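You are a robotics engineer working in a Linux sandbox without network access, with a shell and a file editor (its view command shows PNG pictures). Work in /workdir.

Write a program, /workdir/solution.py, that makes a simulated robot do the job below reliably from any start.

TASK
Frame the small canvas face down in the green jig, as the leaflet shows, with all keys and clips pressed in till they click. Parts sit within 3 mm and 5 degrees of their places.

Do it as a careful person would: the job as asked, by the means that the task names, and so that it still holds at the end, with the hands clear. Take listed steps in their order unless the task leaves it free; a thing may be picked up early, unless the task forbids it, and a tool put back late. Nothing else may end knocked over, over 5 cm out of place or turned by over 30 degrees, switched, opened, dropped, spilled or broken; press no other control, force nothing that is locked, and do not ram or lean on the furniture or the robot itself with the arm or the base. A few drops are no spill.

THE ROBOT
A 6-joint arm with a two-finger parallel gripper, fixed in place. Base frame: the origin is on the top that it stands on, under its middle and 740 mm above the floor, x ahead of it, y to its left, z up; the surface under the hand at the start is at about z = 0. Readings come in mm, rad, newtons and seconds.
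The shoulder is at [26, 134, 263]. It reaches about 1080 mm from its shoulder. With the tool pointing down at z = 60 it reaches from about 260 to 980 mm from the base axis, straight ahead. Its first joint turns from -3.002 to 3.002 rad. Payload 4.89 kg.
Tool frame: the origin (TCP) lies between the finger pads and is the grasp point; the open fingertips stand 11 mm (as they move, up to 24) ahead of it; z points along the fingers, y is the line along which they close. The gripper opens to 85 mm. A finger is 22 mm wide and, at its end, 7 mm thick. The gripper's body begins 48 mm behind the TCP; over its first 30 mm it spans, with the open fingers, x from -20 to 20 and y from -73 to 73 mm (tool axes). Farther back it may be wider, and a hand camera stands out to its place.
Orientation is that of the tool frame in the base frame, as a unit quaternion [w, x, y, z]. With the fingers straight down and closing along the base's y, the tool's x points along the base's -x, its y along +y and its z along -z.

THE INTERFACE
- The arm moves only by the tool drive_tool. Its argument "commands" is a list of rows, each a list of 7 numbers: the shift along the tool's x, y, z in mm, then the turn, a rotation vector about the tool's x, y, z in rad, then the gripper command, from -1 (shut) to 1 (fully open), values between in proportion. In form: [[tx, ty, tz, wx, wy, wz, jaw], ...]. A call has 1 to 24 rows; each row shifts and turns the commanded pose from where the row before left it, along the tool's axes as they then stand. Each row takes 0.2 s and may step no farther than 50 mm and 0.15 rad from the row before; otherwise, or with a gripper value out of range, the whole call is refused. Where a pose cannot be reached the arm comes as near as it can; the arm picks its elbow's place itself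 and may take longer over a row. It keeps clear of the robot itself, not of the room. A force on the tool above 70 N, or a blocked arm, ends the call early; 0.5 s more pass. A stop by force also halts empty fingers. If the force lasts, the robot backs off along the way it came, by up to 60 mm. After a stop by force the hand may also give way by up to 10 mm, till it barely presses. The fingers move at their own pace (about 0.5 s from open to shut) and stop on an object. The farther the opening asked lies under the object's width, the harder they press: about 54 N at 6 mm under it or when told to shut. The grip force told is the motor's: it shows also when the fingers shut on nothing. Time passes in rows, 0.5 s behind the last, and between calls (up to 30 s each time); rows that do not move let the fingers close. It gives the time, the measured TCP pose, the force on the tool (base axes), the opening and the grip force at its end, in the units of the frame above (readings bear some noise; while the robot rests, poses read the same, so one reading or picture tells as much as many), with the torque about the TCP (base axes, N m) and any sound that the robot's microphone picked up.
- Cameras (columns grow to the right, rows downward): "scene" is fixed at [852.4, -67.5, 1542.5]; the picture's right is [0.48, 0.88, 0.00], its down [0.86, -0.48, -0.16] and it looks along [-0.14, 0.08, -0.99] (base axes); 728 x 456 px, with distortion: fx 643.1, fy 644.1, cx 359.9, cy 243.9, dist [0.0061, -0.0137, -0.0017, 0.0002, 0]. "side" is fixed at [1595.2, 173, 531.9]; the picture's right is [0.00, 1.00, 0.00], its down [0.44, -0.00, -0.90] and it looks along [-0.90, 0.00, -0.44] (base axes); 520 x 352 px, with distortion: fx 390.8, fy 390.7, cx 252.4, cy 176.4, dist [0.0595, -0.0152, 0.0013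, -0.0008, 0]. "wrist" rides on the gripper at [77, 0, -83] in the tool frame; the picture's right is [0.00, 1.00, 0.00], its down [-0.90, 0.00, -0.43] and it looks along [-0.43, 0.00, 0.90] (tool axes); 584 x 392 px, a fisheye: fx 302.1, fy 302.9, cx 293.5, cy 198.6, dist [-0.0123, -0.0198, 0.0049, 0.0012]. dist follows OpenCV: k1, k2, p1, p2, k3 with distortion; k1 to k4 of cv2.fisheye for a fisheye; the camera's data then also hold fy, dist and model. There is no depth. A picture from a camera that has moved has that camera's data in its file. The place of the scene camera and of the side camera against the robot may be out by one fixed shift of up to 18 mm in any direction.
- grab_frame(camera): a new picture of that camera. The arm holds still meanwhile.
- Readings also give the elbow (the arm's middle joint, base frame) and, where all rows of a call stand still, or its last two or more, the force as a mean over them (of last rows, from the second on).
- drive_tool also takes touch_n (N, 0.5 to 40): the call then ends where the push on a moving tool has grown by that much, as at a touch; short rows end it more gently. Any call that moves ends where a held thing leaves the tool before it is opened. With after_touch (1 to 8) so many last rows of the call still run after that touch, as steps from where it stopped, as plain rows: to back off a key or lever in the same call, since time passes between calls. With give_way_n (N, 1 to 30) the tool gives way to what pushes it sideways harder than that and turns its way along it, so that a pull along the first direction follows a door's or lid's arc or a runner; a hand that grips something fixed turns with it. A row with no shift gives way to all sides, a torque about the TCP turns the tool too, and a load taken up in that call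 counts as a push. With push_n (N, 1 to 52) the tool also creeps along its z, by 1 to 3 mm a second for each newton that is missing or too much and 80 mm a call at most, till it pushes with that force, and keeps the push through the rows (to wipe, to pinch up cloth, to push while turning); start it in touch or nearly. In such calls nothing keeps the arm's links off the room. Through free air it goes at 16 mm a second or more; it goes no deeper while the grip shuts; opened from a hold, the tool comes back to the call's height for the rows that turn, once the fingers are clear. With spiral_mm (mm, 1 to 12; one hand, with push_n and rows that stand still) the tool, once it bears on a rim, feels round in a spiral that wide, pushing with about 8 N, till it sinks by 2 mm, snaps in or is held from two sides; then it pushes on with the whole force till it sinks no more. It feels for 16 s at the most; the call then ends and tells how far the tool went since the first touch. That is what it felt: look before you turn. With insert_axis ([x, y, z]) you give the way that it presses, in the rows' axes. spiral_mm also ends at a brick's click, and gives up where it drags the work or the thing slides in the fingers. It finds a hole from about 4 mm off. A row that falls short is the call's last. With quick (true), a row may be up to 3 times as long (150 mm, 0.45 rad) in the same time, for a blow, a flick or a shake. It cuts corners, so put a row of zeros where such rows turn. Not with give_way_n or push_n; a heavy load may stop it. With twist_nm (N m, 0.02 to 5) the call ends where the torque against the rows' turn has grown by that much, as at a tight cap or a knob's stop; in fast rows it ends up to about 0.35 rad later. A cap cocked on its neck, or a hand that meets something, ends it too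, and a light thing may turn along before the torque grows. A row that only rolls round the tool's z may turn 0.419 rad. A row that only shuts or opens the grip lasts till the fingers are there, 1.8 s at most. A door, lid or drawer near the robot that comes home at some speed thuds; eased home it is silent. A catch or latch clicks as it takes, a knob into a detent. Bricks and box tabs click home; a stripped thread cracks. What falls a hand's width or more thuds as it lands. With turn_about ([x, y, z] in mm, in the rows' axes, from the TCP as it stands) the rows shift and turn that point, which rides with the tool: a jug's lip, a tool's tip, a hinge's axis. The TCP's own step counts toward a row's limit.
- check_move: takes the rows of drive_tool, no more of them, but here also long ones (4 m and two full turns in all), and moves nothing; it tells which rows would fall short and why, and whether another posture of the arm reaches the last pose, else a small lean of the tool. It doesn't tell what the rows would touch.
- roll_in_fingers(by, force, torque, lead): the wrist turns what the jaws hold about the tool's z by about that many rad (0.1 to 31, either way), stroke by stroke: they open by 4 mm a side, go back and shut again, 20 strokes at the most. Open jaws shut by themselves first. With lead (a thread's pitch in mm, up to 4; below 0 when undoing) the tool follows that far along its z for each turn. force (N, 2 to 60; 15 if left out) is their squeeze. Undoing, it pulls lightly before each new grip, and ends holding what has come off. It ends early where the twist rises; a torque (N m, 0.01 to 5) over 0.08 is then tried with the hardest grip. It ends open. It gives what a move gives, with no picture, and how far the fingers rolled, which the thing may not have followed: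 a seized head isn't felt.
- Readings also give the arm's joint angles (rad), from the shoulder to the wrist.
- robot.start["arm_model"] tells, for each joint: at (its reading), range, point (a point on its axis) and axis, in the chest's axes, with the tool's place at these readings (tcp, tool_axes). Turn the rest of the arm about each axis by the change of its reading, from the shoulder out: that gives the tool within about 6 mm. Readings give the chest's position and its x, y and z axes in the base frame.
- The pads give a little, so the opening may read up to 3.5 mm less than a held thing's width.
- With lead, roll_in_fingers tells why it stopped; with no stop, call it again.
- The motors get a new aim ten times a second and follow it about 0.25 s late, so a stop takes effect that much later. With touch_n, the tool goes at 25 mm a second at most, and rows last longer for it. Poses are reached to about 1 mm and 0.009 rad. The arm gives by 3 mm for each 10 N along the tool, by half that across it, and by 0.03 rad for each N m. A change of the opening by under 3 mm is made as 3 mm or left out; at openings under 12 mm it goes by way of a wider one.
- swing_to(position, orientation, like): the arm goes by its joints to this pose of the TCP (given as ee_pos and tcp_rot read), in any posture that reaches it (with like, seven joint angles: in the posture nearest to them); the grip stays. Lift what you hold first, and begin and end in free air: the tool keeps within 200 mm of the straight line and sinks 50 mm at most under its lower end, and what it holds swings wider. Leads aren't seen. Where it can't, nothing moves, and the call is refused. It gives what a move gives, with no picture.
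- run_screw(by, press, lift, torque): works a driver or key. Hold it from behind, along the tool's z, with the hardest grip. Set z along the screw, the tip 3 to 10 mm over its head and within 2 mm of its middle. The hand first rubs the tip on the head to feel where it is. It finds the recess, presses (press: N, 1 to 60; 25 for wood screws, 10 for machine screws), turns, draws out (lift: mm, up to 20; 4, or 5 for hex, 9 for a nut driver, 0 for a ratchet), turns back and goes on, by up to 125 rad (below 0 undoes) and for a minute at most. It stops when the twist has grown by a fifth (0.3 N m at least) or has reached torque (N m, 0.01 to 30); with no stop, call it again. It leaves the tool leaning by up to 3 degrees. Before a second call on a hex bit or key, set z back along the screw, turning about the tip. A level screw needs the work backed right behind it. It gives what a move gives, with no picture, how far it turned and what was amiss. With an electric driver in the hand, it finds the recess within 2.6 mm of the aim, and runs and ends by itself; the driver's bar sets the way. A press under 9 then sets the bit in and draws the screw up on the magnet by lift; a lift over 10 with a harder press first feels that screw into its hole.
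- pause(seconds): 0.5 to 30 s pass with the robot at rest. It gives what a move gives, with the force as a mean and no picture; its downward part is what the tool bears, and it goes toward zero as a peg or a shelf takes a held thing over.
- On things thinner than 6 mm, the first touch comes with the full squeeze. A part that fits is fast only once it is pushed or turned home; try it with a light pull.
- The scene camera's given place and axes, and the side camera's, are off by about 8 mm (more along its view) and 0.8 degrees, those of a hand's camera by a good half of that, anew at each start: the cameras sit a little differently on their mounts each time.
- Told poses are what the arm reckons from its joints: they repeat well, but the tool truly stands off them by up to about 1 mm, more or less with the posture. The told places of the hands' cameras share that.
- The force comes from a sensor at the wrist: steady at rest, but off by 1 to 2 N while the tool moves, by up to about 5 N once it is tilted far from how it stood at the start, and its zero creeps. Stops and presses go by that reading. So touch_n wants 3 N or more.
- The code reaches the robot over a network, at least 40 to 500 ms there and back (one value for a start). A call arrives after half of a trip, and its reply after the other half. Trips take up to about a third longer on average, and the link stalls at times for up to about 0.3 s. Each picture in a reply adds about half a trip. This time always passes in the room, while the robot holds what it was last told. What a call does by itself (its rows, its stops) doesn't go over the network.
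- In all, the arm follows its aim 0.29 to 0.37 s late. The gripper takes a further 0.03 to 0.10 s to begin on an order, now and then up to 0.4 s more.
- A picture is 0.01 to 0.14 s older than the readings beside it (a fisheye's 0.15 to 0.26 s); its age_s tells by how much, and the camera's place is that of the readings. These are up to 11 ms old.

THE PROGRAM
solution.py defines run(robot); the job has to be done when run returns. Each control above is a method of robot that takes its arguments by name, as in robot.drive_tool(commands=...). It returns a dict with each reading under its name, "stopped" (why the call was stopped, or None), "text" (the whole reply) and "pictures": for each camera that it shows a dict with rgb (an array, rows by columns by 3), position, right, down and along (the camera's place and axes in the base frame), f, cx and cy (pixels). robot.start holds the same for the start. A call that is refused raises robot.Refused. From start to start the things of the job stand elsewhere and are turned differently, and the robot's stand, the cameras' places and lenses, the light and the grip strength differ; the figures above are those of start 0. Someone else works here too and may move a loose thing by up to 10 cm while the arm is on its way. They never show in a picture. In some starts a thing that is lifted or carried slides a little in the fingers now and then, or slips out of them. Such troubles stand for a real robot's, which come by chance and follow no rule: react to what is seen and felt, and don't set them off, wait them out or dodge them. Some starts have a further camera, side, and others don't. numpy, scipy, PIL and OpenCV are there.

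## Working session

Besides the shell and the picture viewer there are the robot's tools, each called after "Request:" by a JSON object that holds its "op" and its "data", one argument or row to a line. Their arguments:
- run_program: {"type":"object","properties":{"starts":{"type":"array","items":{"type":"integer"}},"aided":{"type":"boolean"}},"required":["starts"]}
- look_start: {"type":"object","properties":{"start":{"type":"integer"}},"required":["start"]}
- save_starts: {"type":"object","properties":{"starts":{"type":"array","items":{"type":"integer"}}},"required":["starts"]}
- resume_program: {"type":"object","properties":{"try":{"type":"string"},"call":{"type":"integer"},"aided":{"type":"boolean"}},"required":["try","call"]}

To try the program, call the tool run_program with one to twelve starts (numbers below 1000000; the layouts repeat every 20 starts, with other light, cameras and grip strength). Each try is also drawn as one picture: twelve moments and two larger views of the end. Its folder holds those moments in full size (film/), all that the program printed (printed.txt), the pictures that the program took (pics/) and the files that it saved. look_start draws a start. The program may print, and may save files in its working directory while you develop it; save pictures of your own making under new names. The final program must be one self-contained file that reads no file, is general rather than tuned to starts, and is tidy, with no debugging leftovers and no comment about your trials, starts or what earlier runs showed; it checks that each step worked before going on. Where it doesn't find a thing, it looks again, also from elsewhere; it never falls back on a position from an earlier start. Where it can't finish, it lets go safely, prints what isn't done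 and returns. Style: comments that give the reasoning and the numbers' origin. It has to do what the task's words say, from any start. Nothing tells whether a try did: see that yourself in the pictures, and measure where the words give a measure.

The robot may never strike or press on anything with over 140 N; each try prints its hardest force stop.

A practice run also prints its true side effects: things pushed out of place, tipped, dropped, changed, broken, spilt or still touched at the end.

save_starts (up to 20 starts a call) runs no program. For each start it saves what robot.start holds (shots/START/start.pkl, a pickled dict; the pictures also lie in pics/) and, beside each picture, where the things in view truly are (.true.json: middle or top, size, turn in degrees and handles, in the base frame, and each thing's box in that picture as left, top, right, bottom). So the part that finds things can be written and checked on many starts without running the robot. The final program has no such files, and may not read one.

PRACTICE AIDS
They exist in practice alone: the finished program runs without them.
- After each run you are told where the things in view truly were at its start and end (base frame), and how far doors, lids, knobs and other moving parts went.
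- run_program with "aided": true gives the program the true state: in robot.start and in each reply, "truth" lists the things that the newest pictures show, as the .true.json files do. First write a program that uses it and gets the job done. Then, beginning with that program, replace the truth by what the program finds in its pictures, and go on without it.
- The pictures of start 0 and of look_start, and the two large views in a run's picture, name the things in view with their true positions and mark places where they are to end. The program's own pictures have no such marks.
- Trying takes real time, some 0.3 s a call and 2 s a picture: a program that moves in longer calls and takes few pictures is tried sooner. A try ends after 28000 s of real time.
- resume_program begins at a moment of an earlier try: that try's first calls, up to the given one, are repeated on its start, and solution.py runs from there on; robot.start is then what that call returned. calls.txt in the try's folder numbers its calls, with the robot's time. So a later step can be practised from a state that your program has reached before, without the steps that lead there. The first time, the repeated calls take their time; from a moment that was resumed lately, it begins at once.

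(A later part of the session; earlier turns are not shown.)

Request:
{"op": "run_program", "data": {
  "starts": [40,42,44,45,46,49,50,53,54,55,56,57],
  "aided": true
}}

```text
start 40: the program ran to its end; ended at 1907 s after 1236 calls; force stops 0; side effects: none; picture: runs/038_start40/film.png
truly, at the start (base frame, mm): long frame moulding middle [391.0, -26.0, 12.0], turned 136.0 degrees; short frame moulding middle [298.0, -134.0, 12.0], turned 134.0 degrees; long frame moulding middle [387.0, -135.0, 12.0], turned -46.0 degrees; short frame moulding middle [267.0, -258.0, 12.0], turned -25.0 degrees; small canvas middle [940.0, 392.0, 9.0], turned -121.0 degrees; dovetail key middle [782.0, 244.0, 8.0], turned -44.0 degrees; canvas clip middle [482.0, 278.0, 7.0], turned -42.0 degrees; dovetail key middle [807.0, 645.0, 8.0], turned 75.0 degrees; canvas clip middle [686.0, 357.0, 7.0], turned -128.0 degrees; dovetail key middle [816.0, 212.0, 8.0], turned 86.0 degrees; canvas clip middle [594.0, 388.0, 7.0], turned 110.0 degrees; dovetail key middle [610.0, 496.0, 8.0], turned 46.0 degrees; canvas clip middle [561.0, 464.0, 7.0], turned -150.0 degrees; leaflet middle [310.0, 310.0, 133.0], turned 48.0 degrees; clip holder middle [728.0, 488.0, 8.0], turned 45.0 degrees
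truly, at the end (base frame, mm): long frame moulding middle [672.0, 36.0, 24.0], turned 45.0 degrees; short frame moulding middle [503.0, 15.0, 24.0], turned -45.0 degrees; long frame moulding middle [524.0, 184.0, 24.0], turned -135.0 degrees; short frame moulding middle [693.0, 205.0, 24.0], turned 135.0 degrees; small canvas middle [599.0, 110.0, 27.0], turned -135.0 degrees; dovetail key middle [619.0, 284.0, 28.0], turned -45.0 degrees; canvas clip middle [687.0, 199.0, 37.0], turned 136.0 degrees; dovetail key middle [424.0, 89.0, 28.0], turned 46.0 degrees; canvas clip middle [666.0, 42.0, 37.0], turned 45.0 degrees; dovetail key middle [772.0, 131.0, 28.0], turned 45.0 degrees; canvas clip middle [508.0, 22.0, 37.0], turned -42.0 degrees; dovetail key middle [577.0, -63.0, 28.0], turned -45.0 degrees; canvas clip middle [530.0, 178.0, 37.0], turned -134.0 degrees; leaflet middle [310.0, 311.0, 133.0], turned 48.0 degrees
[c139 p23] trying again: stopped in row 8: the held thing left the tool; the commanded pose is now the measured one
[c280 p36] trying again: a short moulding did not go into its place
[c345 p41] trying again: a short moulding did not go into its place
[c409 p46] trying again: a short moulding did not go into its place
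[c435 p49] trying again: a short moulding was not where it had been
[c444 p51] trying again: a short moulding was not where it had been
[c528 p59] trying again: a short moulding did not go into its place
[c1236 p114] the canvas is framed
[c1236 p114] robot 1906 s, real 1896 s, cpu 117 s

start 42: the program ran to its end; ended at 1561 s after 918 calls; force stops 0; side effects: none; picture: runs/038_start42/film.png
truly, at the start (base frame, mm): long frame moulding middle [396.0, -88.0, 12.0], turned 139.0 degrees; short frame moulding middle [273.0, -205.0, 12.0], turned -44.0 degrees; long frame moulding middle [306.0, -115.0, 12.0], turned -42.0 degrees; short frame moulding middle [252.0, -322.0, 12.0], turned -46.0 degrees; small canvas middle [864.0, 338.0, 9.0], turned 139.0 degrees; dovetail key middle [703.0, 279.0, 8.0], turned -150.0 degrees; canvas clip middle [523.0, 416.0, 7.0], turned -67.0 degrees; dovetail key middle [857.0, 163.0, 8.0], turned -45.0 degrees; canvas clip middle [546.0, 543.0, 7.0], turned 34.0 degrees; dovetail key middle [458.0, 228.0, 8.0], turned 167.0 degrees; canvas clip middle [772.0, 594.0, 7.0], turned 73.0 degrees; dovetail key middle [558.0, 455.0, 8.0], turned -53.0 degrees; canvas clip middle [596.0, 342.0, 7.0], turned 177.0 degrees; clip holder middle [693.0, 453.0, 8.0], turned 45.0 degrees; leaflet middle [279.0, 229.0, 133.0], turned 54.0 degrees
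truly, at the end (base frame, mm): long frame moulding middle [489.0, 149.0, 24.0], turned -135.0 degrees; short frame moulding middle [658.0, 169.0, 24.0], turned 135.0 degrees; long frame moulding middle [637.0, 0.0, 24.0], turned 45.0 degrees; short frame moulding middle [467.0, -21.0, 24.0], turned -45.0 degrees; small canvas middle [562.0, 74.0, 27.0], turned 45.0 degrees; dovetail key middle [737.0, 95.0, 28.0], turned -135.0 degrees; canvas clip middle [495.0, 143.0, 37.0], turned -135.0 degrees; dovetail key middle [584.0, 248.0, 28.0], turned -45.0 degrees; canvas clip middle [631.0, 6.0, 37.0], turned 45.0 degrees; dovetail key middle [541.0, -100.0, 28.0], turned 136.0 degrees; canvas clip middle [473.0, -15.0, 37.0], turned -45.0 degrees; dovetail key middle [389.0, 54.0, 28.0], turned -135.0 degrees; canvas clip middle [652.0, 163.0, 37.0], turned 134.0 degrees; leaflet middle [278.0, 231.0, 133.0], turned 54.0 degrees; clip holder middle [693.0, 453.0, 8.0], turned 45.0 degrees
[c204 p31] trying again: a short moulding was not where it had been
[c918 p89] the canvas is framed
[c918 p89] robot 1561 s, real 1549 s, cpu 98 s

start 44: the program ran to its end; ended at 6543 s after 4096 calls; force stops 0; side effects: none; picture: runs/038_start44/film.png
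truly, at the start (base frame, mm): long frame moulding middle [397.0, 1.0, 12.0], turned 134.0 degrees; short frame moulding middle [295.0, -144.0, 12.0], turned 133.0 degrees; long frame moulding middle [349.0, -76.0, 12.0], turned -41.0 degrees; short frame moulding middle [278.0, -290.0, 12.0], turned -32.0 degrees; small canvas middle [917.0, 339.0, 9.0], turned -145.0 degrees; dovetail key middle [653.0, 364.0, 8.0], turned -10.0 degrees; canvas clip middle [500.0, 469.0, 7.0], turned 49.0 degrees; dovetail key middle [842.0, 476.0, 8.0], turned -50.0 degrees; canvas clip middle [707.0, 645.0, 7.0], turned -108.0 degrees; dovetail key middle [888.0, 545.0, 8.0], turned 97.0 degrees; canvas clip middle [811.0, 193.0, 7.0], turned 69.0 degrees; dovetail key middle [505.0, 575.0, 8.0], turned 30.0 degrees; canvas clip middle [765.0, 409.0, 7.0], turned -133.0 degrees; leaflet middle [297.0, 297.0, 133.0], turned 41.0 degrees; clip holder middle [728.0, 488.0, 8.0], turned 45.0 degrees
truly, at the end (base frame, mm): long frame moulding middle [523.0, 183.0, 24.0], turned -135.0 degrees; short frame moulding middle [503.0, 14.0, 24.0], turned -45.0 degrees; long frame moulding middle [672.0, 36.0, 24.0], turned 45.0 degrees; short frame moulding middle [693.0, 205.0, 24.0], turned 135.0 degrees; small canvas middle [598.0, 110.0, 27.0], turned 45.0 degrees; dovetail key middle [619.0, 283.0, 28.0], turned -44.0 degrees; canvas clip middle [530.0, 177.0, 37.0], turned -133.0 degrees; dovetail key middle [772.0, 131.0, 28.0], turned 45.0 degrees; canvas clip middle [653.0, 535.0, 11.0], turned -82.0 degrees; dovetail key middle [424.0, 88.0, 28.0], turned 45.0 degrees; canvas clip middle [687.0, 199.0, 37.0], turned 134.0 degrees; dovetail key middle [577.0, -64.0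, 28.0], turned -45.0 degrees; canvas clip middle [666.0, 42.0, 37.0], turned 45.0 degrees; leaflet middle [295.0, 298.0, 133.0], turned 41.0 degrees
[c805 p79] trying again: stopped in row 9: the held thing left the tool; the commanded pose is now the measured one
[c831 p82] trying again: the jaws did not close on a clip as they should
[c1045 p102] trying again: no clip could be taken as it is needed
[c1198 p117] trying again: no clip could be taken as it is needed
[c1345 p132] trying again: no clip could be taken as it is needed
[c1502 p147] trying again: no clip could be taken as it is needed
[c1663 p162] trying again: no clip could be taken as it is needed
[c1819 p177] trying again: no clip could be taken as it is needed
[c1981 p192] trying again: no clip could be taken as it is needed
[c2143 p207] trying again: no clip could be taken as it is needed
[c2306 p222] trying again: no clip could be taken as it is needed
[c2466 p237] trying again: no clip could be taken as it is needed
[c2634 p252] trying again: no clip could be taken as it is needed
[c2797 p267] trying again: no clip could be taken as it is needed
[c2951 p282] trying again: no clip could be taken as it is needed
[c3107 p297] trying again: no clip could be taken as it is needed
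[c3263 p312] trying again: no clip could be taken as it is needed
[c3421 p327] trying again: no clip could be taken as it is needed
[c3583 p342] trying again: no clip could be taken as it is needed
[c3742 p357] trying again: no clip could be taken as it is needed
[c3908 p372] trying again: no clip could be taken as it is needed
[c4074 p387] trying again: no clip could be taken as it is needed
[c4074 p387] giving up: no clip could be taken as it is needed
[c4096 p390] not done: clip
[c4096 p390] robot 6542 s, real 6599 s, cpu 840 s

start 45: the program ran to its end; ended at 1967 s after 1095 calls; force stops 0; side effects: none; picture: runs/038_start45/film.png
truly, at the start (base frame, mm): long frame moulding middle [418.0, -32.0, 12.0], turned -43.0 degrees; short frame moulding middle [366.0, -205.0, 12.0], turned 141.0 degrees; long frame moulding middle [402.0, -109.0, 12.0], turned -44.0 degrees; short frame moulding middle [215.0, -228.0, 12.0], turned -40.0 degrees; small canvas middle [917.0, 346.0, 9.0], turned 39.0 degrees; dovetail key middle [494.0, 330.0, 8.0], turned -20.0 degrees; canvas clip middle [762.0, 434.0, 7.0], turned -97.0 degrees; dovetail key middle [715.0, 293.0, 8.0], turned 30.0 degrees; canvas clip middle [597.0, 450.0, 7.0], turned 140.0 degrees; dovetail key middle [545.0, 588.0, 8.0], turned -75.0 degrees; canvas clip middle [566.0, 529.0, 7.0], turned -126.0 degrees; dovetail key middle [694.0, 334.0, 8.0], turned 135.0 degrees; canvas clip middle [788.0, 644.0, 7.0], turned -57.0 degrees
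truly, at the end (base frame, mm): long frame moulding middle [671.0, 36.0, 24.0], turned 45.0 degrees; short frame moulding middle [693.0, 205.0, 24.0], turned 135.0 degrees; long frame moulding middle [524.0, 183.0, 24.0], turned -135.0 degrees; short frame moulding middle [502.0, 14.0, 24.0], turned -45.0 degrees; small canvas middle [597.0, 109.0, 27.0], turned -135.0 degrees; dovetail key middle [576.0, -65.0, 28.0], turned -45.0 degrees; canvas clip middle [530.0, 177.0, 37.0], turned -135.0 degrees; dovetail key middle [771.0, 131.0, 28.0], turned 45.0 degrees; canvas clip middle [687.0, 199.0, 37.0], turned 135.0 degrees; dovetail key middle [423.0, 88.0, 28.0], turned -135.0 degrees; canvas clip middle [665.0, 42.0, 37.0], turned 46.0 degrees; dovetail key middle [619.0, 284.0, 28.0], turned 136.0 degrees; canvas clip middle [508.0, 20.0, 37.0], turned -44.0 degrees; leaflet middle [335.0, 372.0, 133.0], turned 44.0 degrees; clip holder middle [728.0, 488.0, 8.0], turned 45.0 degrees
[c191 p31] trying again: a short moulding was not where it had been
[c203 p34] trying again: a short moulding was not where it had been
[c215 p37] trying again: a short moulding was not where it had been
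[c311 p60] trying again: a short moulding was not where it had been
[c344 p68] trying again: a short moulding was not where it had been
[c360 p72] trying again: a short moulding was not where it had been
[c618 p96] trying again: a clip was not where it had been
[c627 p98] trying again: a clip was not where it had been
[c947 p122] trying again: the jaws did not close on a clip as they should
[c956 p124] trying again: a clip was not where it had been
[c1095 p137] the canvas is framed
[c1095 p137] robot 1966 s, real 1943 s, cpu 181 s

start 46: the program ran to its end; ended at 1073 s after 777 calls; force stops 0; side effects: none; picture: runs/038_start46/film.png
truly, at the start (base frame, mm): long frame moulding middle [292.0, 162.0, 12.0], turned -178.0 degrees; short frame moulding middle [379.0, 12.0, 12.0], turned -179.0 degrees; long frame moulding middle [339.0, 84.0, 12.0], turned -4.0 degrees; short frame moulding middle [389.0, -88.0, 12.0], turned 17.0 degrees; small canvas middle [430.0, 815.0, 9.0], turned -66.0 degrees; dovetail key middle [511.0, 633.0, 8.0], turned -28.0 degrees; canvas clip middle [433.0, 635.0, 7.0], turned -68.0 degrees; dovetail key middle [331.0, 621.0, 8.0], turned 121.0 degrees; canvas clip middle [236.0, 876.0, 7.0], turned -157.0 degrees; dovetail key middle [20.0, 736.0, 8.0], turned 114.0 degrees; canvas clip middle [141.0, 499.0, 7.0], turned 57.0 degrees; dovetail key middle [240.0, 665.0, 8.0], turned -160.0 degrees; canvas clip middle [267.0, 721.0, 7.0], turned -75.0 degrees
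truly, at the end (base frame, mm): long frame moulding middle [241.0, 401.0, 24.0], turned -90.0 degrees; short frame moulding middle [345.0, 535.0, 24.0], turned 180.0 degrees; long frame moulding middle [450.0, 401.0, 24.0], turned 90.0 degrees; short frame moulding middle [346.0, 266.0, 24.0], turned 0.0 degrees; small canvas middle [345.0, 401.0, 27.0], turned -90.0 degrees; dovetail key middle [237.0, 538.0, 28.0], turned 2.0 degrees; canvas clip middle [441.0, 400.0, 37.0], turned 92.0 degrees; dovetail key middle [237.0, 263.0, 28.0], turned 91.0 degrees; canvas clip middle [346.0, 275.0, 37.0], turned -1.0 degrees; dovetail key middle [453.0, 539.0, 28.0], turned 91.0 degrees; canvas clip middle [345.0, 526.0, 37.0], turned -180.0 degrees; dovetail key middle [454.0, 263.0, 28.0], turned -180.0 degrees; canvas clip middle [249.0, 401.0, 37.0], turned -89.0 degrees; leaflet middle [-24.0, 400.0, 133.0], turned 90.0 degrees; clip holder middle [170.0, 760.0, 8.0], turned 90.0 degrees
[c196 p31] trying again: a short moulding was not where it had been
[c205 p33] trying again: a short moulding was not where it had been
[c777 p77] the canvas is framed
[c777 p77] robot 1073 s, real 1181 s, cpu 81 s

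start 49: the program ran to its end; ended at 1459 s after 978 calls; force stops 0; side effects: none; picture: runs/038_start49/film.png
truly, at the start (base frame, mm): long frame moulding middle [323.0, 272.0, 12.0], turned -10.0 degrees; short frame moulding middle [352.0, 109.0, 12.0], turned 180.0 degrees; long frame moulding middle [377.0, 184.0, 12.0], turned 2.0 degrees; short frame moulding middle [393.0, 43.0, 12.0], turned 4.0 degrees; small canvas middle [465.0, 872.0, 9.0], turned -89.0 degrees; dovetail key middle [291.0, 965.0, 8.0], turned 119.0 degrees; canvas clip middle [176.0, 461.0, 7.0], turned 30.0 degrees; dovetail key middle [234.0, 748.0, 8.0], turned 12.0 degrees; canvas clip middle [-17.0, 777.0, 7.0], turned 113.0 degrees; dovetail key middle [290.0, 804.0, 8.0], turned 73.0 degrees; canvas clip middle [71.0, 694.0, 7.0], turned 67.0 degrees; dovetail key middle [277.0, 900.0, 8.0], turned -75.0 degrees; canvas clip middle [98.0, 755.0, 7.0], turned -10.0 degrees; leaflet middle [8.0, 430.0, 133.0], turned 97.0 degrees
truly, at the end (base frame, mm): long frame moulding middle [450.0, 501.0, 24.0], turned 90.0 degrees; short frame moulding middle [346.0, 635.0, 24.0], turned 180.0 degrees; long frame moulding middle [241.0, 500.0, 24.0], turned -90.0 degrees; short frame moulding middle [345.0, 366.0, 24.0], turned 0.0 degrees; small canvas middle [346.0, 500.0, 27.0], turned -90.0 degrees; dovetail key middle [237.0, 362.0, 28.0], turned 90.0 degrees; canvas clip middle [442.0, 501.0, 37.0], turned 90.0 degrees; dovetail key middle [238.0, 638.0, 28.0], turned -1.0 degrees; canvas clip middle [345.0, 375.0, 37.0], turned 0.0 degrees; dovetail key middle [453.0, 363.0, 28.0], turned -1.0 degrees; canvas clip middle [346.0, 626.0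, 37.0], turned 180.0 degrees; dovetail key middle [454.0, 639.0, 28.0], turned -90.0 degrees; canvas clip middle [249.0, 500.0, 37.0], turned -90.0 degrees; leaflet middle [6.0, 431.0, 133.0], turned 97.0 degrees
[c844 p87] trying again: a clip was not where it had been
[c853 p89] trying again: a clip was not where it had been
[c978 p99] the canvas is framed
[c978 p99] robot 1458 s, real 1510 s, cpu 96 s

start 50: the program ran to its end; ended at 2152 s after 1374 calls; force stops 0; side effects: none; picture: runs/038_start50/film.png
truly, at the start (base frame, mm): long frame moulding middle [369.0, 240.0, 12.0], turned 51.0 degrees; short frame moulding middle [289.0, -138.0, 12.0], turned 133.0 degrees; long frame moulding middle [310.0, -18.0, 12.0], turned -57.0 degrees; short frame moulding middle [249.0, -217.0, 12.0], turned -41.0 degrees; small canvas middle [870.0, 380.0, 9.0], turned -132.0 degrees; dovetail key middle [774.0, 237.0, 8.0], turned -179.0 degrees; canvas clip middle [861.0, 606.0, 7.0], turned -4.0 degrees; dovetail key middle [502.0, 388.0, 8.0], turned -122.0 degrees; canvas clip middle [705.0, 640.0, 7.0], turned -41.0 degrees; dovetail key middle [759.0, 499.0, 8.0], turned 124.0 degrees; canvas clip middle [675.0, 396.0, 7.0], turned -92.0 degrees; dovetail key middle [550.0, 493.0, 8.0], turned -57.0 degrees; canvas clip middle [734.0, 440.0, 7.0], turned -138.0 degrees; leaflet middle [280.0, 373.0, 133.0], turned 44.0 degrees; clip holder middle [693.0, 523.0, 8.0], turned 45.0 degrees
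truly, at the end (base frame, mm): long frame moulding middle [488.0, 219.0, 24.0], turned -135.0 degrees; short frame moulding middle [467.0, 50.0, 24.0], turned -45.0 degrees; long frame moulding middle [636.0, 71.0, 24.0], turned 45.0 degrees; short frame moulding middle [658.0, 240.0, 24.0], turned 135.0 degrees; small canvas middle [561.0, 144.0, 27.0], turned -135.0 degrees; dovetail key middle [388.0, 124.0, 28.0], turned -134.0 degrees; canvas clip middle [473.0, 56.0, 37.0], turned -45.0 degrees; dovetail key middle [584.0, 319.0, 28.0], turned 135.0 degrees; canvas clip middle [652.0, 234.0, 37.0], turned 135.0 degrees; dovetail key middle [737.0, 166.0, 28.0], turned 45.0 degrees; canvas clip middle [631.0, 77.0, 37.0], turned 44.0 degrees; dovetail key middle [541.0, -29.0, 28.0], turned 136.0 degrees; canvas clip middle [494.0, 213.0, 37.0], turned -134.0 degrees; leaflet middle [280.0, 373.0, 133.0], turned 44.0 degrees; clip holder middle [693.0, 523.0, 8.0], turned 45.0 degrees
[c252 p34] trying again: a short moulding did not go into its place
[c314 p39] trying again: a short moulding did not go into its place
[c381 p44] trying again: a short moulding did not go into its place
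[c448 p49] trying again: a short moulding did not go into its place
[c515 p54] trying again: a short moulding did not go into its place
[c580 p59] trying again: a short moulding did not go into its place
[c643 p64] trying again: a short moulding did not go into its place
[c710 p69] trying again: a short moulding did not go into its place
[c776 p74] trying again: a short moulding did not go into its place
[c841 p81] trying again: a key was not where it had been
[c976 p92] trying again: a key was not where it had been
[c1374 p125] the canvas is framed
[c1374 p125] robot 2151 s, real 2287 s, cpu 113 s

start 53: the program ran to its end; ended at 1380 s after 972 calls; force stops 0; side effects: none; picture: runs/038_start53/film.png
truly, at the start (base frame, mm): long frame moulding middle [462.0, -79.0, 12.0], turned 131.0 degrees; short frame moulding middle [351.0, -198.0, 12.0], turned 132.0 degrees; long frame moulding middle [398.0, -130.0, 12.0], turned -45.0 degrees; short frame moulding middle [271.0, -259.0, 12.0], turned 130.0 degrees; small canvas middle [867.0, 304.0, 9.0], turned -42.0 degrees; dovetail key middle [686.0, 369.0, 8.0], turned 55.0 degrees; canvas clip middle [636.0, 651.0, 7.0], turned 11.0 degrees; dovetail key middle [666.0, 535.0, 8.0], turned 84.0 degrees; canvas clip middle [559.0, 305.0, 7.0], turned -41.0 degrees; dovetail key middle [970.0, 490.0, 8.0], turned 59.0 degrees; canvas clip middle [613.0, 479.0, 7.0], turned -46.0 degrees; dovetail key middle [879.0, 529.0, 8.0], turned 126.0 degrees; canvas clip middle [599.0, 350.0, 7.0], turned -172.0 degrees; leaflet middle [373.0, 331.0, 133.0], turned 46.0 degrees
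truly, at the end (base frame, mm): long frame moulding middle [525.0, 183.0, 24.0], turned -135.0 degrees; short frame moulding middle [693.0, 205.0, 24.0], turned 135.0 degrees; long frame moulding middle [672.0, 36.0, 24.0], turned 45.0 degrees; short frame moulding middle [503.0, 14.0, 24.0], turned -45.0 degrees; small canvas middle [598.0, 109.0, 27.0], turned -135.0 degrees; dovetail key middle [577.0, -65.0, 28.0], turned -43.0 degrees; canvas clip middle [509.0, 21.0, 37.0], turned -43.0 degrees; dovetail key middle [619.0, 284.0, 28.0], turned -45.0 degrees; canvas clip middle [531.0, 177.0, 37.0], turned -134.0 degrees; dovetail key middle [425.0, 88.0, 28.0], turned 45.0 degrees; canvas clip middle [666.0, 42.0, 37.0], turned 46.0 degrees; dovetail key middle [772.0, 131.0, 28.0], turned 45.0 degrees; canvas clip middle [687.0, 199.0, 37.0], turned 135.0 degrees; leaflet middle [372.0, 331.0, 133.0], turned 46.0 degrees
[c972 p94] the canvas is framed
[c972 p94] robot 1380 s, real 1502 s, cpu 96 s

start 54: the program ran to its end; ended at 1273 s after 818 calls; force stops 0; side effects: none; picture: runs/038_start54/film.png
truly, at the start (base frame, mm): long frame moulding middle [336.0, 269.0, 12.0], turned 176.0 degrees; short frame moulding middle [335.0, 105.0, 12.0], turned -180.0 degrees; long frame moulding middle [335.0, 167.0, 12.0], turned -1.0 degrees; short frame moulding middle [405.0, 23.0, 12.0], turned -11.0 degrees; small canvas middle [386.0, 933.0, 9.0], turned -1.0 degrees; dovetail key middle [177.0, 671.0, 8.0], turned -50.0 degrees; canvas clip middle [267.0, 789.0, 7.0], turned 78.0 degrees; dovetail key middle [35.0, 739.0, 8.0], turned -170.0 degrees; canvas clip middle [97.0, 861.0, 7.0], turned 154.0 degrees; dovetail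 key middle [128.0, 707.0, 8.0], turned 149.0 degrees; canvas clip middle [211.0, 740.0, 7.0], turned -101.0 degrees; dovetail key middle [429.0, 765.0, 8.0], turned 89.0 degrees; canvas clip middle [139.0, 555.0, 7.0], turned 61.0 degrees; leaflet middle [-5.0, 480.0, 133.0], turned 91.0 degrees
truly, at the end (base frame, mm): long frame moulding middle [240.0, 501.0, 24.0], turned -90.0 degrees; short frame moulding middle [345.0, 367.0, 24.0], turned 0.0 degrees; long frame moulding middle [450.0, 501.0, 24.0], turned 90.0 degrees; short frame moulding middle [345.0, 635.0, 24.0], turned -180.0 degrees; small canvas middle [346.0, 501.0, 27.0], turned -90.0 degrees; dovetail key middle [453.0, 639.0, 28.0], turned 90.0 degrees; canvas clip middle [345.0, 375.0, 37.0], turned 1.0 degrees; dovetail key middle [237.0, 363.0, 28.0], turned -90.0 degrees; canvas clip middle [345.0, 626.0, 37.0], turned -180.0 degrees; dovetail key middle [237.0, 638.0, 28.0], turned 179.0 degrees; canvas clip middle [249.0, 501.0, 37.0], turned -91.0 degrees; dovetail key middle [453.0, 363.0, 28.0], turned 0.0 degrees; canvas clip middle [441.0, 501.0, 37.0], turned 90.0 degrees; leaflet middle [-5.0, 480.0, 133.0], turned 91.0 degrees; clip holder middle [170.0, 860.0, 8.0], turned 90.0 degrees
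[c818 p77] the canvas is framed
[c818 p77] robot 1272 s, real 1343 s, cpu 83 s

start 55: the program ran to its end; ended at 1453 s after 1115 calls; force stops 0; side effects: none; picture: runs/038_start55/film.png
truly, at the start (base frame, mm): long frame moulding middle [397.0, -14.0, 12.0], turned 129.0 degrees; short frame moulding middle [335.0, -175.0, 12.0], turned 127.0 degrees; long frame moulding middle [404.0, -133.0, 12.0], turned -46.0 degrees; short frame moulding middle [259.0, -264.0, 12.0], turned -28.0 degrees; small canvas middle [913.0, 327.0, 9.0], turned 39.0 degrees; dovetail key middle [809.0, 464.0, 8.0], turned 96.0 degrees; canvas clip middle [569.0, 348.0, 7.0], turned -99.0 degrees; dovetail key middle [879.0, 576.0, 8.0], turned 123.0 degrees; canvas clip middle [789.0, 221.0, 7.0], turned -120.0 degrees; dovetail key middle [850.0, 144.0, 8.0], turned -17.0 degrees; canvas clip middle [581.0, 575.0, 7.0], turned -160.0 degrees; dovetail key middle [585.0, 451.0, 8.0], turned -129.0 degrees; canvas clip middle [502.0, 301.0, 7.0], turned 24.0 degrees; leaflet middle [298.0, 316.0, 133.0], turned 45.0 degrees; clip holder middle [728.0, 488.0, 8.0], turned 45.0 degrees
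truly, at the end (base frame, mm): long frame moulding middle [524.0, 183.0, 24.0], turned -135.0 degrees; short frame moulding middle [693.0, 204.0, 24.0], turned 135.0 degrees; long frame moulding middle [672.0, 36.0, 24.0], turned 45.0 degrees; short frame moulding middle [503.0, 14.0, 24.0], turned -45.0 degrees; small canvas middle [597.0, 109.0, 27.0], turned -135.0 degrees; dovetail key middle [772.0, 131.0, 28.0], turned -135.0 degrees; canvas clip middle [687.0, 198.0, 37.0], turned 134.0 degrees; dovetail key middle [424.0, 88.0, 28.0], turned 46.0 degrees; canvas clip middle [666.0, 42.0, 37.0], turned 45.0 degrees; dovetail key middle [577.0, -65.0, 28.0], turned -44.0 degrees; canvas clip middle [530.0, 177.0, 37.0], turned -136.0 degrees; dovetail key middle [619.0, 283.0, 28.0], turned 137.0 degrees; canvas clip middle [509.0, 20.0, 37.0], turned -44.0 degrees; leaflet middle [299.0, 316.0, 133.0], turned 45.0 degrees; clip holder middle [728.0, 488.0, 8.0], turned 45.0 degrees
[c274 p38] trying again: a short moulding did not go into its place
[c380 p48] trying again: stopped in row 11: the held thing left the tool; the commanded pose is now the measured one
[c897 p87] trying again: stopped in row 9: the held thing left the tool; the commanded pose is now the measured one
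[c993 p96] trying again: a clip was not where it had been
[c1115 p107] the canvas is framed
[c1115 p107] robot 1453 s, real 1520 s, cpu 109 s

start 56: the program ran to its end; ended at 1607 s after 1026 calls; force stops 0; side effects: none; picture: runs/038_start56/film.png
truly, at the start (base frame, mm): long frame moulding middle [372.0, 155.0, 12.0], turned -4.0 degrees; short frame moulding middle [353.0, 10.0, 12.0], turned -176.0 degrees; long frame moulding middle [334.0, 80.0, 12.0], turned 0.0 degrees; short frame moulding middle [369.0, -111.0, 12.0], turned 4.0 degrees; small canvas middle [426.0, 773.0, 9.0], turned 96.0 degrees; dovetail key middle [129.0, 453.0, 8.0], turned -39.0 degrees; canvas clip middle [128.0, 622.0, 7.0], turned 47.0 degrees; dovetail key middle [281.0, 619.0, 8.0], turned -26.0 degrees; canvas clip middle [376.0, 586.0, 9.0], turned 70.0 degrees; dovetail key middle [128.0, 935.0, 8.0], turned 0.0 degrees; canvas clip middle [36.0, 673.0, 7.0], turned -63.0 degrees; dovetail key middle [107.0, 891.0, 8.0], turned 6.0 degrees; canvas clip middle [258.0, 737.0, 7.0], turned 13.0 degrees; leaflet middle [-14.0, 406.0, 133.0], turned 90.0 degrees; mounted print middle [-380.0, 428.0, 56.0], turned -178.0 degrees; proof sheet middle [-450.0, 400.0, 160.0], its own corners [[-345.0, 549.0, 160.0], [-555.0, 549.0, 160.0], [-555.0, 252.0, 160.0], [-345.0, 252.0, 160.0]], 100% lying open
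truly, at the end (base frame, mm): long frame moulding middle [450.0, 400.0, 24.0], turned 90.0 degrees; short frame moulding middle [345.0, 265.0, 24.0], turned 0.0 degrees; long frame moulding middle [240.0, 400.0, 24.0], turned -90.0 degrees; short frame moulding middle [346.0, 535.0, 24.0], turned 180.0 degrees; small canvas middle [345.0, 399.0, 27.0], turned 90.0 degrees; dovetail key middle [453.0, 262.0, 28.0], turned 0.0 degrees; canvas clip middle [345.0, 274.0, 37.0], turned 1.0 degrees; dovetail key middle [238.0, 538.0, 28.0], turned 0.0 degrees; canvas clip middle [346.0, 526.0, 37.0], turned 180.0 degrees; dovetail key middle [237.0, 262.0, 28.0], turned 90.0 degrees; canvas clip middle [441.0, 400.0, 37.0], turned 91.0 degrees; dovetail key middle [453.0, 538.0, 28.0], turned 90.0 degrees; canvas clip middle [249.0, 400.0, 37.0], turned -89.0 degrees; leaflet middle [-16.0, 406.0, 133.0], turned 90.0 degrees; clip holder middle [170.0, 760.0, 8.0], turned 90.0 degrees
[c319 p44] trying again: stopped in row 6: the held thing left the tool; the commanded pose is now the measured one
[c715 p78] trying again: stopped in row 16: the held thing left the tool; the commanded pose is now the measured one
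[c1026 p102] the canvas is framed
[c1026 p102] robot 1606 s, real 1553 s, cpu 108 s

start 57: the program ran to its end; ended at 2004 s after 1206 calls; force stops 0; side effects: none; picture: runs/038_start57/film.png
truly, at the start (base frame, mm): long frame moulding middle [399.0, -10.0, 12.0], turned 128.0 degrees; short frame moulding middle [321.0, -163.0, 12.0], turned 141.0 degrees; long frame moulding middle [292.0, -23.0, 12.0], turned -44.0 degrees; short frame moulding middle [241.0, -222.0, 12.0], turned -54.0 degrees; small canvas middle [927.0, 317.0, 9.0], turned 46.0 degrees; dovetail key middle [859.0, 562.0, 8.0], turned 133.0 degrees; canvas clip middle [847.0, 468.0, 7.0], turned -16.0 degrees; dovetail key middle [518.0, 317.0, 8.0], turned -118.0 degrees; canvas clip middle [726.0, 337.0, 7.0], turned -110.0 degrees; dovetail key middle [905.0, 594.0, 8.0], turned 166.0 degrees; canvas clip middle [606.0, 497.0, 7.0], turned -175.0 degrees; dovetail key middle [595.0, 394.0, 8.0], turned -48.0 degrees; canvas clip middle [718.0, 617.0, 7.0], turned 172.0 degrees
truly, at the end (base frame, mm): long frame moulding middle [672.0, 36.0, 24.0], turned 45.0 degrees; short frame moulding middle [503.0, 14.0, 24.0], turned -45.0 degrees; long frame moulding middle [524.0, 184.0, 24.0], turned -135.0 degrees; short frame moulding middle [693.0, 205.0, 24.0], turned 135.0 degrees; small canvas middle [596.0, 109.0, 27.0], turned 45.0 degrees; dovetail key middle [772.0, 131.0, 29.0], turned -135.0 degrees; canvas clip middle [508.0, 21.0, 37.0], turned -44.0 degrees; dovetail key middle [576.0, -65.0, 28.0], turned 135.0 degrees; canvas clip middle [530.0, 178.0, 37.0], turned -134.0 degrees; dovetail key middle [424.0, 89.0, 28.0], turned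 -135.0 degrees; canvas clip middle [666.0, 42.0, 37.0], turned 45.0 degrees; dovetail key middle [620.0, 284.0, 28.0], turned -46.0 degrees; canvas clip middle [687.0, 199.0, 37.0], turned 135.0 degrees; leaflet middle [325.0, 321.0, 133.0], turned 43.0 degrees; clip holder middle [728.0, 488.0, 8.0], turned 45.0 degrees
[c99 p19] trying again: stopped in row 21: the held thing left the tool; the commanded pose is now the measured one
[c148 p24] trying again: a long moulding did not go into its place
[c195 p29] trying again: a long moulding did not go into its place
[c328 p44] trying again: stopped in row 5: the held thing left the tool; the commanded pose is now the measured one
[c768 p83] trying again: a clip has slipped in the fingers
[c785 p86] trying again: the arm fell short
[c1206 p118] the canvas is framed
[c1206 p118] robot 2004 s, real 1980 s, cpu 140 s
```

```bash
cd /workdir; cp -r src /tmp/src_038; cat src/p1*.py src/p2*.py
```

```text
"""Frames the small canvas face down in the green jig.

The order is the leaflet's: long mouldings, short mouldings, four dovetail keys, the canvas,
four clips. Keys and clips are pressed till they click.

Everything is found with the hand camera, which is first calibrated on the jig's blocks. Each
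part is looked at again just before it is taken, and checked by sight, feel or sound once it is
in. Holds and ways are planned against boxes round all that stands on the bench; where the
leaflet keeps the arm from a part it is slid aside, and slid back at the end. A step that fails
raises Failed, the hand is made free, and the step begins anew with a fresh look.

Units are mm, rad and newtons; poses are in the robot's base frame unless a comment says otherwise.
"""

import math
from collections import namedtuple
from functools import lru_cache

import cv2
import numpy as np
from scipy.ndimage import map_coordinates
from scipy.spatial.transform import Rotation

rad = math.radians
inv = np.linalg.inv
norm = np.linalg.norm
X, Y, Z = np.eye(3)
UP = Z


class Failed(Exception):
    """A step did not work; the part is looked for anew and the step is tried again."""


TROUBLES = (Failed, ValueError, cv2.error)  # a picture with nothing in it can upset a fit


# ----------------------------------------------------------------------------------------
# Poses: 4 x 4 matrices, in mm and rad
# ----------------------------------------------------------------------------------------

def shift(x=0.0, y=0.0, z=0.0):
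    pose = np.eye(4)
    pose[:3, 3] = x, y, z
    return pose


def turn(x=0.0, y=0.0, z=0.0):
    pose = np.eye(4)
    pose[:3, :3] = cv2.Rodrigues(np.array([x, y, z], float))[0]
    return pose


def level(point, yaw):
    return shift(*point) @ turn(z=yaw)


def moved(pose, point):
    """The same attitude at another point."""
    return shift(*(point - pose[:3, 3])) @ pose


def raised(pose, height):
    return shift(z=height) @ pose


def apply(pose, points):
    return np.asarray(points, float) @ pose[:3, :3].T + pose[:3, 3]


def yaw_of(pose):
    return math.atan2(pose[1, 0], pose[0, 0])


def turn_between(a, b):
    """Rotation vector, in base axes, that takes attitude a to attitude b."""
    return Rotation.from_matrix(b[:3, :3] @ a[:3, :3].T).as_rotvec()


def righted(pose, up):
    """The nearest attitude in which this direction of the pose's own axes points up."""
    attitude = np.eye(4)
    attitude[:3, :3] = Rotation.align_vectors([UP], [pose[:3, :3] @ up])[0].as_matrix() @ pose[:3, :3]
    return attitude


def distance(a, b):
    return norm(a[:3, 3] - b[:3, 3])


def lattice(*axes):
    return np.stack(np.meshgrid(*axes, indexing="ij"), -1).reshape(-1, len(axes)).astype(float)


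def line(a, b, step=45.0, angle=0.13):
    """Poses after a, up to b; the defaults keep under the drive's 50 mm and 0.15 rad a row."""
    twist = turn_between(a, b)
    count = max(1, math.ceil(distance(a, b) / step), math.ceil(norm(twist) / angle))
    return np.array([moved(turn(*t * twist) @ a, a[:3, 3] + t * (b[:3, 3] - a[:3, 3]))
                     for t in np.arange(1, count + 1) / count])


class Box:
    """Something the hand must keep clear of."""

    def __init__(self, pose, low, high, margin=0.0):
        self.pose = pose @ shift(*np.add(low, high) / 2)
        self.half = np.subtract(high, low) / 2
        self.margin = margin
        self.extent = np.abs(self.pose[:3, :3]) @ self.half + margin  # along the base axes

    def gap(self, points):
        """Signed distance of points from the box."""
        d = np.abs((points - self.pose[:3, 3]) @ self.pose[:3, :3]) - self.half
        outside = np.maximum(d, 0)
        return np.sqrt(np.einsum("...i,...i", outside, outside)) + np.minimum(d.max(-1), 0) - self.margin

    def points(self, spacing):
        axes = [np.linspace(-h, h, 1 + math.ceil(2 * h / spacing)) for h in self.half]
        return apply(self.pose, lattice(*axes))


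# ----------------------------------------------------------------------------------------
# The arm: where its links go for a tool pose, and driving it
# ----------------------------------------------------------------------------------------

# Link lengths and joint ranges as robot.start["arm_model"] tells them; the ranges are
# taken in by about 0.1 rad, the elbow's by more, as a stretched arm follows badly, and the
# first joint's ends where the shoulder would meet the robot's mast.
SHOULDER = np.array([60.0, 0.0, 263.0])
UPPER_ARM, FOREARM, SIDE_OFFSET, WRIST_LINK, TOOL_LENGTH = 425.0, 392.0, 134.0, 100.0, 242.0
JOINT_LOW = np.array([-1.85, -1.55, 0.22, -1.05, 0.25, -2.85])
JOINT_HIGH = np.array([2.85, 1.85, 2.73, 4.65, 2.89, 2.85])
SHOULDER_OFFSET, SHOULDER_RADIUS, LINK_MARGIN = 138.0, 80.0, 3.0
WRIST_BALLS = 13  # the last so many of the links' balls
BASE_PLATE = Box(np.eye(4), (-152, -152, 80), (152, 152, 102))  # it overhangs the bench
HAND_CAMERA = np.array([77.0, 0.0, -83.0])
FINGERS_DOWN = turn(y=math.pi)
GIVE = 0.3  # mm a newton, along the tool


def finger_reach(opening):
    """How far the fingertips stand ahead of the TCP; the linkage swings them on an arc."""
    return float(np.interp(opening, [20, 30, 40, 55, 70, 85], [24, 23.3, 22.4, 20.1, 16.3, 11]))


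def hand_pose(point, yaw, lean=0.0):
    """Fingers down with the camera looking along yaw; lean tips the fingers that way."""
    return level(point, yaw) @ FINGERS_DOWN @ turn(y=-lean)


def posture(poses):
    """Joint angles (NaN out of reach), and balls [centre, radius] that fill the links."""
    x, y, z, tcp = (poses[:, :3, k] for k in range(4))
    wrist = tcp - TOOL_LENGTH * z
    to = wrist - SHOULDER
    with np.errstate(invalid="ignore"):
        swing = np.arctan2(to[:, 1], to[:, 0]) - np.arcsin(SIDE_OFFSET / norm(to[:, :2], axis=1))
        ahead = np.stack([np.cos(swing), np.sin(swing), 0 * swing], 1)
        left = np.cross(UP, ahead)
        link = np.cross(z, left)
        link /= norm(link, axis=1, keepdims=True)
        knuckle = wrist - WRIST_LINK * link
        r, h = np.sum((knuckle - SHOULDER) * ahead, 1), knuckle[:, 2] - SHOULDER[2]
        bend = np.arccos((r * r + h * h - UPPER_ARM ** 2 - FOREARM ** 2) / (2 * UPPER_ARM * FOREARM))
        lift = np.arctan2(r, h) - np.arctan2(FOREARM * np.sin(bend), UPPER_ARM + FOREARM * np.cos(bend))
        joints = np.stack([swing, lift, bend, lift + bend + np.arctan2(link[:, 2], np.sum(link * ahead, 1)),
                           np.arccos(np.sum(z * left, 1)),
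                           np.arctan2(np.sum(y * link, 1), -np.sum(x * link, 1))], 1)
    upper = UPPER_ARM * (ahead * np.sin(lift)[:, None] + UP * np.cos(lift)[:, None])
    root, elbow = SHOULDER + SHOULDER_OFFSET * left, SHOULDER + upper
    # Housings and tubes as measured on the arm: ends, radius, number of balls.
    tubes = [(root - 80 * left, root - 40 * left, 62, 2), (root, root + upper, SHOULDER_RADIUS, 15),
             (elbow, elbow + 100 * left, 65, 3), (elbow, knuckle - 127 * left, 60, 10),
             (knuckle - 140 * left, knuckle, 50, 5), (knuckle, wrist + 10 * link, 50, 4),
             (wrist - 20 * z, tcp - 150 * z, 44, 4)]
    centres = np.concatenate([a[:, None] + np.linspace(0, 1, n)[:, None] * (b - a)[:, None]
                              for a, b, _, n in tubes], 1)
    return joints, centres, np.concatenate([[radius] * n for _, _, radius, n in tubes])


def tool_poses(joints):
    """The reverse of posture."""
    swing, lift, bend, pitch, side, roll = joints.T[..., None]
    ahead = np.cos(swing) * X + np.sin(swing) * Y
    left = np.cross(UP, ahead)
    link = ahead * np.cos(pitch - lift - bend) + UP * np.sin(pitch - lift - bend)
    z = np.cos(side) * left + np.sin(side) * np.cross(left, link)
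    x = -np.cos(roll) * link - np.sin(roll) * np.cross(z, link)
    tcp = SHOULDER + SIDE_OFFSET * left + WRIST_LINK * link + TOOL_LENGTH * z
    for length, angle in ((UPPER_ARM, lift), (FOREARM, lift + bend)):
        tcp = tcp + length * (ahead * np.sin(angle) + UP * np.cos(angle))
    poses = np.tile(np.eye(4), (len(joints), 1, 1))
    poses[:, :3] = np.stack([x, np.cross(z, x), z, tcp], -1)
    return poses


def glide(a, b, hanging, step, angle):
    """Rows from a to b by the joints, which sends the wrist round the way that its range
    allows. The lowest of the `hanging` points (tool frame) goes from height to height evenly."""
    ends = posture(np.array([a, b]))[0]
    heights = [apply(pose, hanging)[:, 2].min() for pose in (a, b)]

    def poses(t):
        way = tool_poses(ends[0] + t[:, None] * (ends[1] - ends[0]))
        way[:, 2, 3] = np.interp(t, [0, 1], heights) - (way[:, 2, :3] @ hanging.T).min(1)
        return way

    t = np.linspace(0, 1, 41)
    steps = inv(poses(t[:-1])) @ poses(t[1:])
    turns = Rotation.from_matrix(steps[:, :3, :3]).magnitude()
    rows = np.r_[0, np.cumsum(np.maximum(norm(steps[:, :3, 3], axis=1) / step, turns / angle) + 1e-6)]
    return poses(np.interp(np.linspace(0, rows[-1], math.ceil(rows[-1]) + 1)[1:], rows, t))


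def in_range(joints):
    """Swung to the left, the elbow may not go back: the robot's mast stands there."""
    at_mast = (joints[:, 0] > 0.42) & (joints[:, 1] < np.interp(joints[:, 0], [0.9, 1.5], [-0.22, -0.08]))
    return np.all((joints > JOINT_LOW) & (joints < JOINT_HIGH), 1) & ~at_mast


def clear_of_itself(links, centres, radii):
    """check_move wants wrist and hand, given as balls, 95 mm off the upper arm's axis and
    30 mm off the base plate."""
    root, along = links[:, 2, None], (links[:, 16] - links[:, 2])[:, None] / UPPER_ARM
    to = centres - root
    off = norm(to - along * np.sum(to * along, -1, keepdims=True).clip(0, UPPER_ARM), axis=-1)
    return np.all((off - radii > 95) & (BASE_PLATE.gap(centres) - radii > 30), 1)


def finger_points(opening):
    """Points on both fingers: 22 mm wide, 7 thick at the end and 13 from 5 mm behind it."""
    tip = finger_reach(opening)
    section = [(0, 0), (7, 0), (13, 6), (0, 10), (13, 16), (0, 24), (14, 28), (0, 37), (18, 40)]
    return np.array([(x, side * (opening / 2 + out), tip - back) for side in (-1, 1)
                     for x in (-11, -4, 4, 11) for out, back in section])


def hand_balls(opening):
    """Fingers, collar, linkage, body and camera as balls [centre, radius] in the tool frame."""
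    knuckle = 38 + 0.2 * opening
    balls = [(0, side * y, z, r) for side in (-1, 1) for y, z, r in
             ((opening / 2 + 12, finger_reach(opening) - 50, 15), (knuckle, -55, 20), (knuckle - 5, -80, 20))]
    balls += [(0, 0, -65, 24), (0, 0, -100, 38), (0, 0, -130, 40), (-36, 0, -130, 18),
              (45, 0, -110, 25), (82, 0, -98, 30)]
    points = np.vstack([finger_points(opening), circle(0, 0, 54, -82, 16), circle(0, 0, 54, -115, 16)])
    return np.vstack([np.c_[points, np.zeros(len(points))], balls])


class Arm:
    """Drives the tool through absolute poses. Rows are steps from the last commanded pose,
    so that pose is kept track of in `aim`."""

    def __init__(self, robot):
        self.robot = robot
        self.clicks = 0
        self.read(robot.start)
        self.aim = self.pose
        self.opening = min(self.width, 85.0)

    def read(self, reply):
        w, x, y, z = reply["tcp_rot"]
        self.pose = shift(*reply["ee_pos"])
        self.pose[:3, :3] = Rotation.from_quat([x, y, z, w]).as_matrix()
        self.force = np.array(reply.get("mean force", reply["wrist_force"]), float)
        self.moment = np.array(reply["moment"], float)
        self.width = reply["gripper_width"]
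        self.clicks += any(word in str(reply.get("heard")) for word in ("snap", "click"))
        self.stopped = reply["stopped"] or ""

    def rows(self, poses):
        steps = inv(np.concatenate([self.aim[None], poses[:-1]])) @ poses
        turns = Rotation.from_matrix(steps[:, :3, :3]).as_rotvec()
        return np.c_[steps[:, :3, 3], turns, np.full(len(poses), self.opening / 42.5 - 1)].tolist()

    def drive(self, poses, **guard):
        try:
            self.read(self.robot.drive_tool(commands=self.rows(np.asarray(poses)), **guard))
        except self.robot.Refused as refusal:
            raise Failed(f"a move was refused: {refusal}") from None

    def follow(self, poses, **guard):
        """Drives through the poses. True if a touch that was asked for ended the move."""
        for chunk in np.array_split(np.asarray(poses), math.ceil(len(poses) / 24)):
            self.drive(chunk, **guard)
            self.aim = chunk[-1]
            if "as much as was asked" in self.stopped:
                # A touch leaves the attitude as it was commanded on the way.
                nearest = chunk[norm(chunk[:, :3, 3] - self.pose[:3, 3], axis=1).argmin()]
                self.aim = moved(nearest, self.pose[:3, 3])
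                return True
            # Beyond the arm's give, a miss means that a row fell short.
            short = (distance(self.aim, self.pose) > 8 + GIVE * norm(self.force)
                     or norm(turn_between(self.aim, self.pose)) > 0.06)
            if self.stopped or short:
                self.aim = self.pose
                raise Failed(self.stopped.split(".")[0] or "the arm fell short")
        return False

    def move(self, pose, step=45.0, angle=0.13, **guard):
        return self.follow(line(self.aim, pose, step, angle), **guard)

    def nudge(self, offset, step=45.0, **guard):
        return self.move(shift(*offset) @ self.aim, step, **guard)

    def rest(self, rows=2):
        self.follow([self.aim] * rows)

    def rezero(self):
        """In free air the readings show where the commanded pose is, to the joints' play."""
        if distance(self.aim, self.pose) > 1.2:
            self.aim = moved(self.aim, self.pose[:3, 3])
        if norm(turn_between(self.aim, self.pose)) > 0.01:
            self.aim = moved(self.pose, self.aim[:3, 3])

    def settle(self, pose, tolerance=0.3, step=10.0):
        """Closes the loop on the readings: a single move only gets within about 1 mm."""
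        for gain in (1.0, 0.8, 0.8, 0.8, 0.8):
            miss, twist = pose[:3, 3] - self.pose[:3, 3], turn_between(self.pose, pose)
            if norm(miss) < tolerance and norm(twist) < 0.005:
                return
            self.move(moved(turn(*gain * twist) @ self.aim, self.aim[:3, 3] + gain * miss), step, 0.06)

    def grip(self, opening):
        if opening != self.opening:
            self.opening = float(opening)
            self.follow([self.aim])

    def push(self, force, spiral=None):
        """Presses straight down with a force; with a spiral it feels round for a hole first."""
        feel = {"spiral_mm": spiral} if spiral else {}
        self.drive([self.aim] * 3, push_n=force, insert_axis=(-self.aim[2, :3]).tolist(), **feel)
        # After a plain push the command lies deeper than the tool by the arm's give.
        deeper = moved(self.aim, self.pose[:3, 3] - GIVE * self.force[2] * UP)
        self.aim = self.pose if self.stopped or spiral else deeper

    def can_follow(self, poses):
        """Asks the robot whether its own body is in the way."""
        few = np.asarray(poses)[np.unique(np.linspace(0, len(poses) - 1, 24).round().astype(int))]
        try:
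            return "short" not in self.robot.check_move(commands=self.rows(few))["text"]
        except self.robot.Refused:
            return False
```

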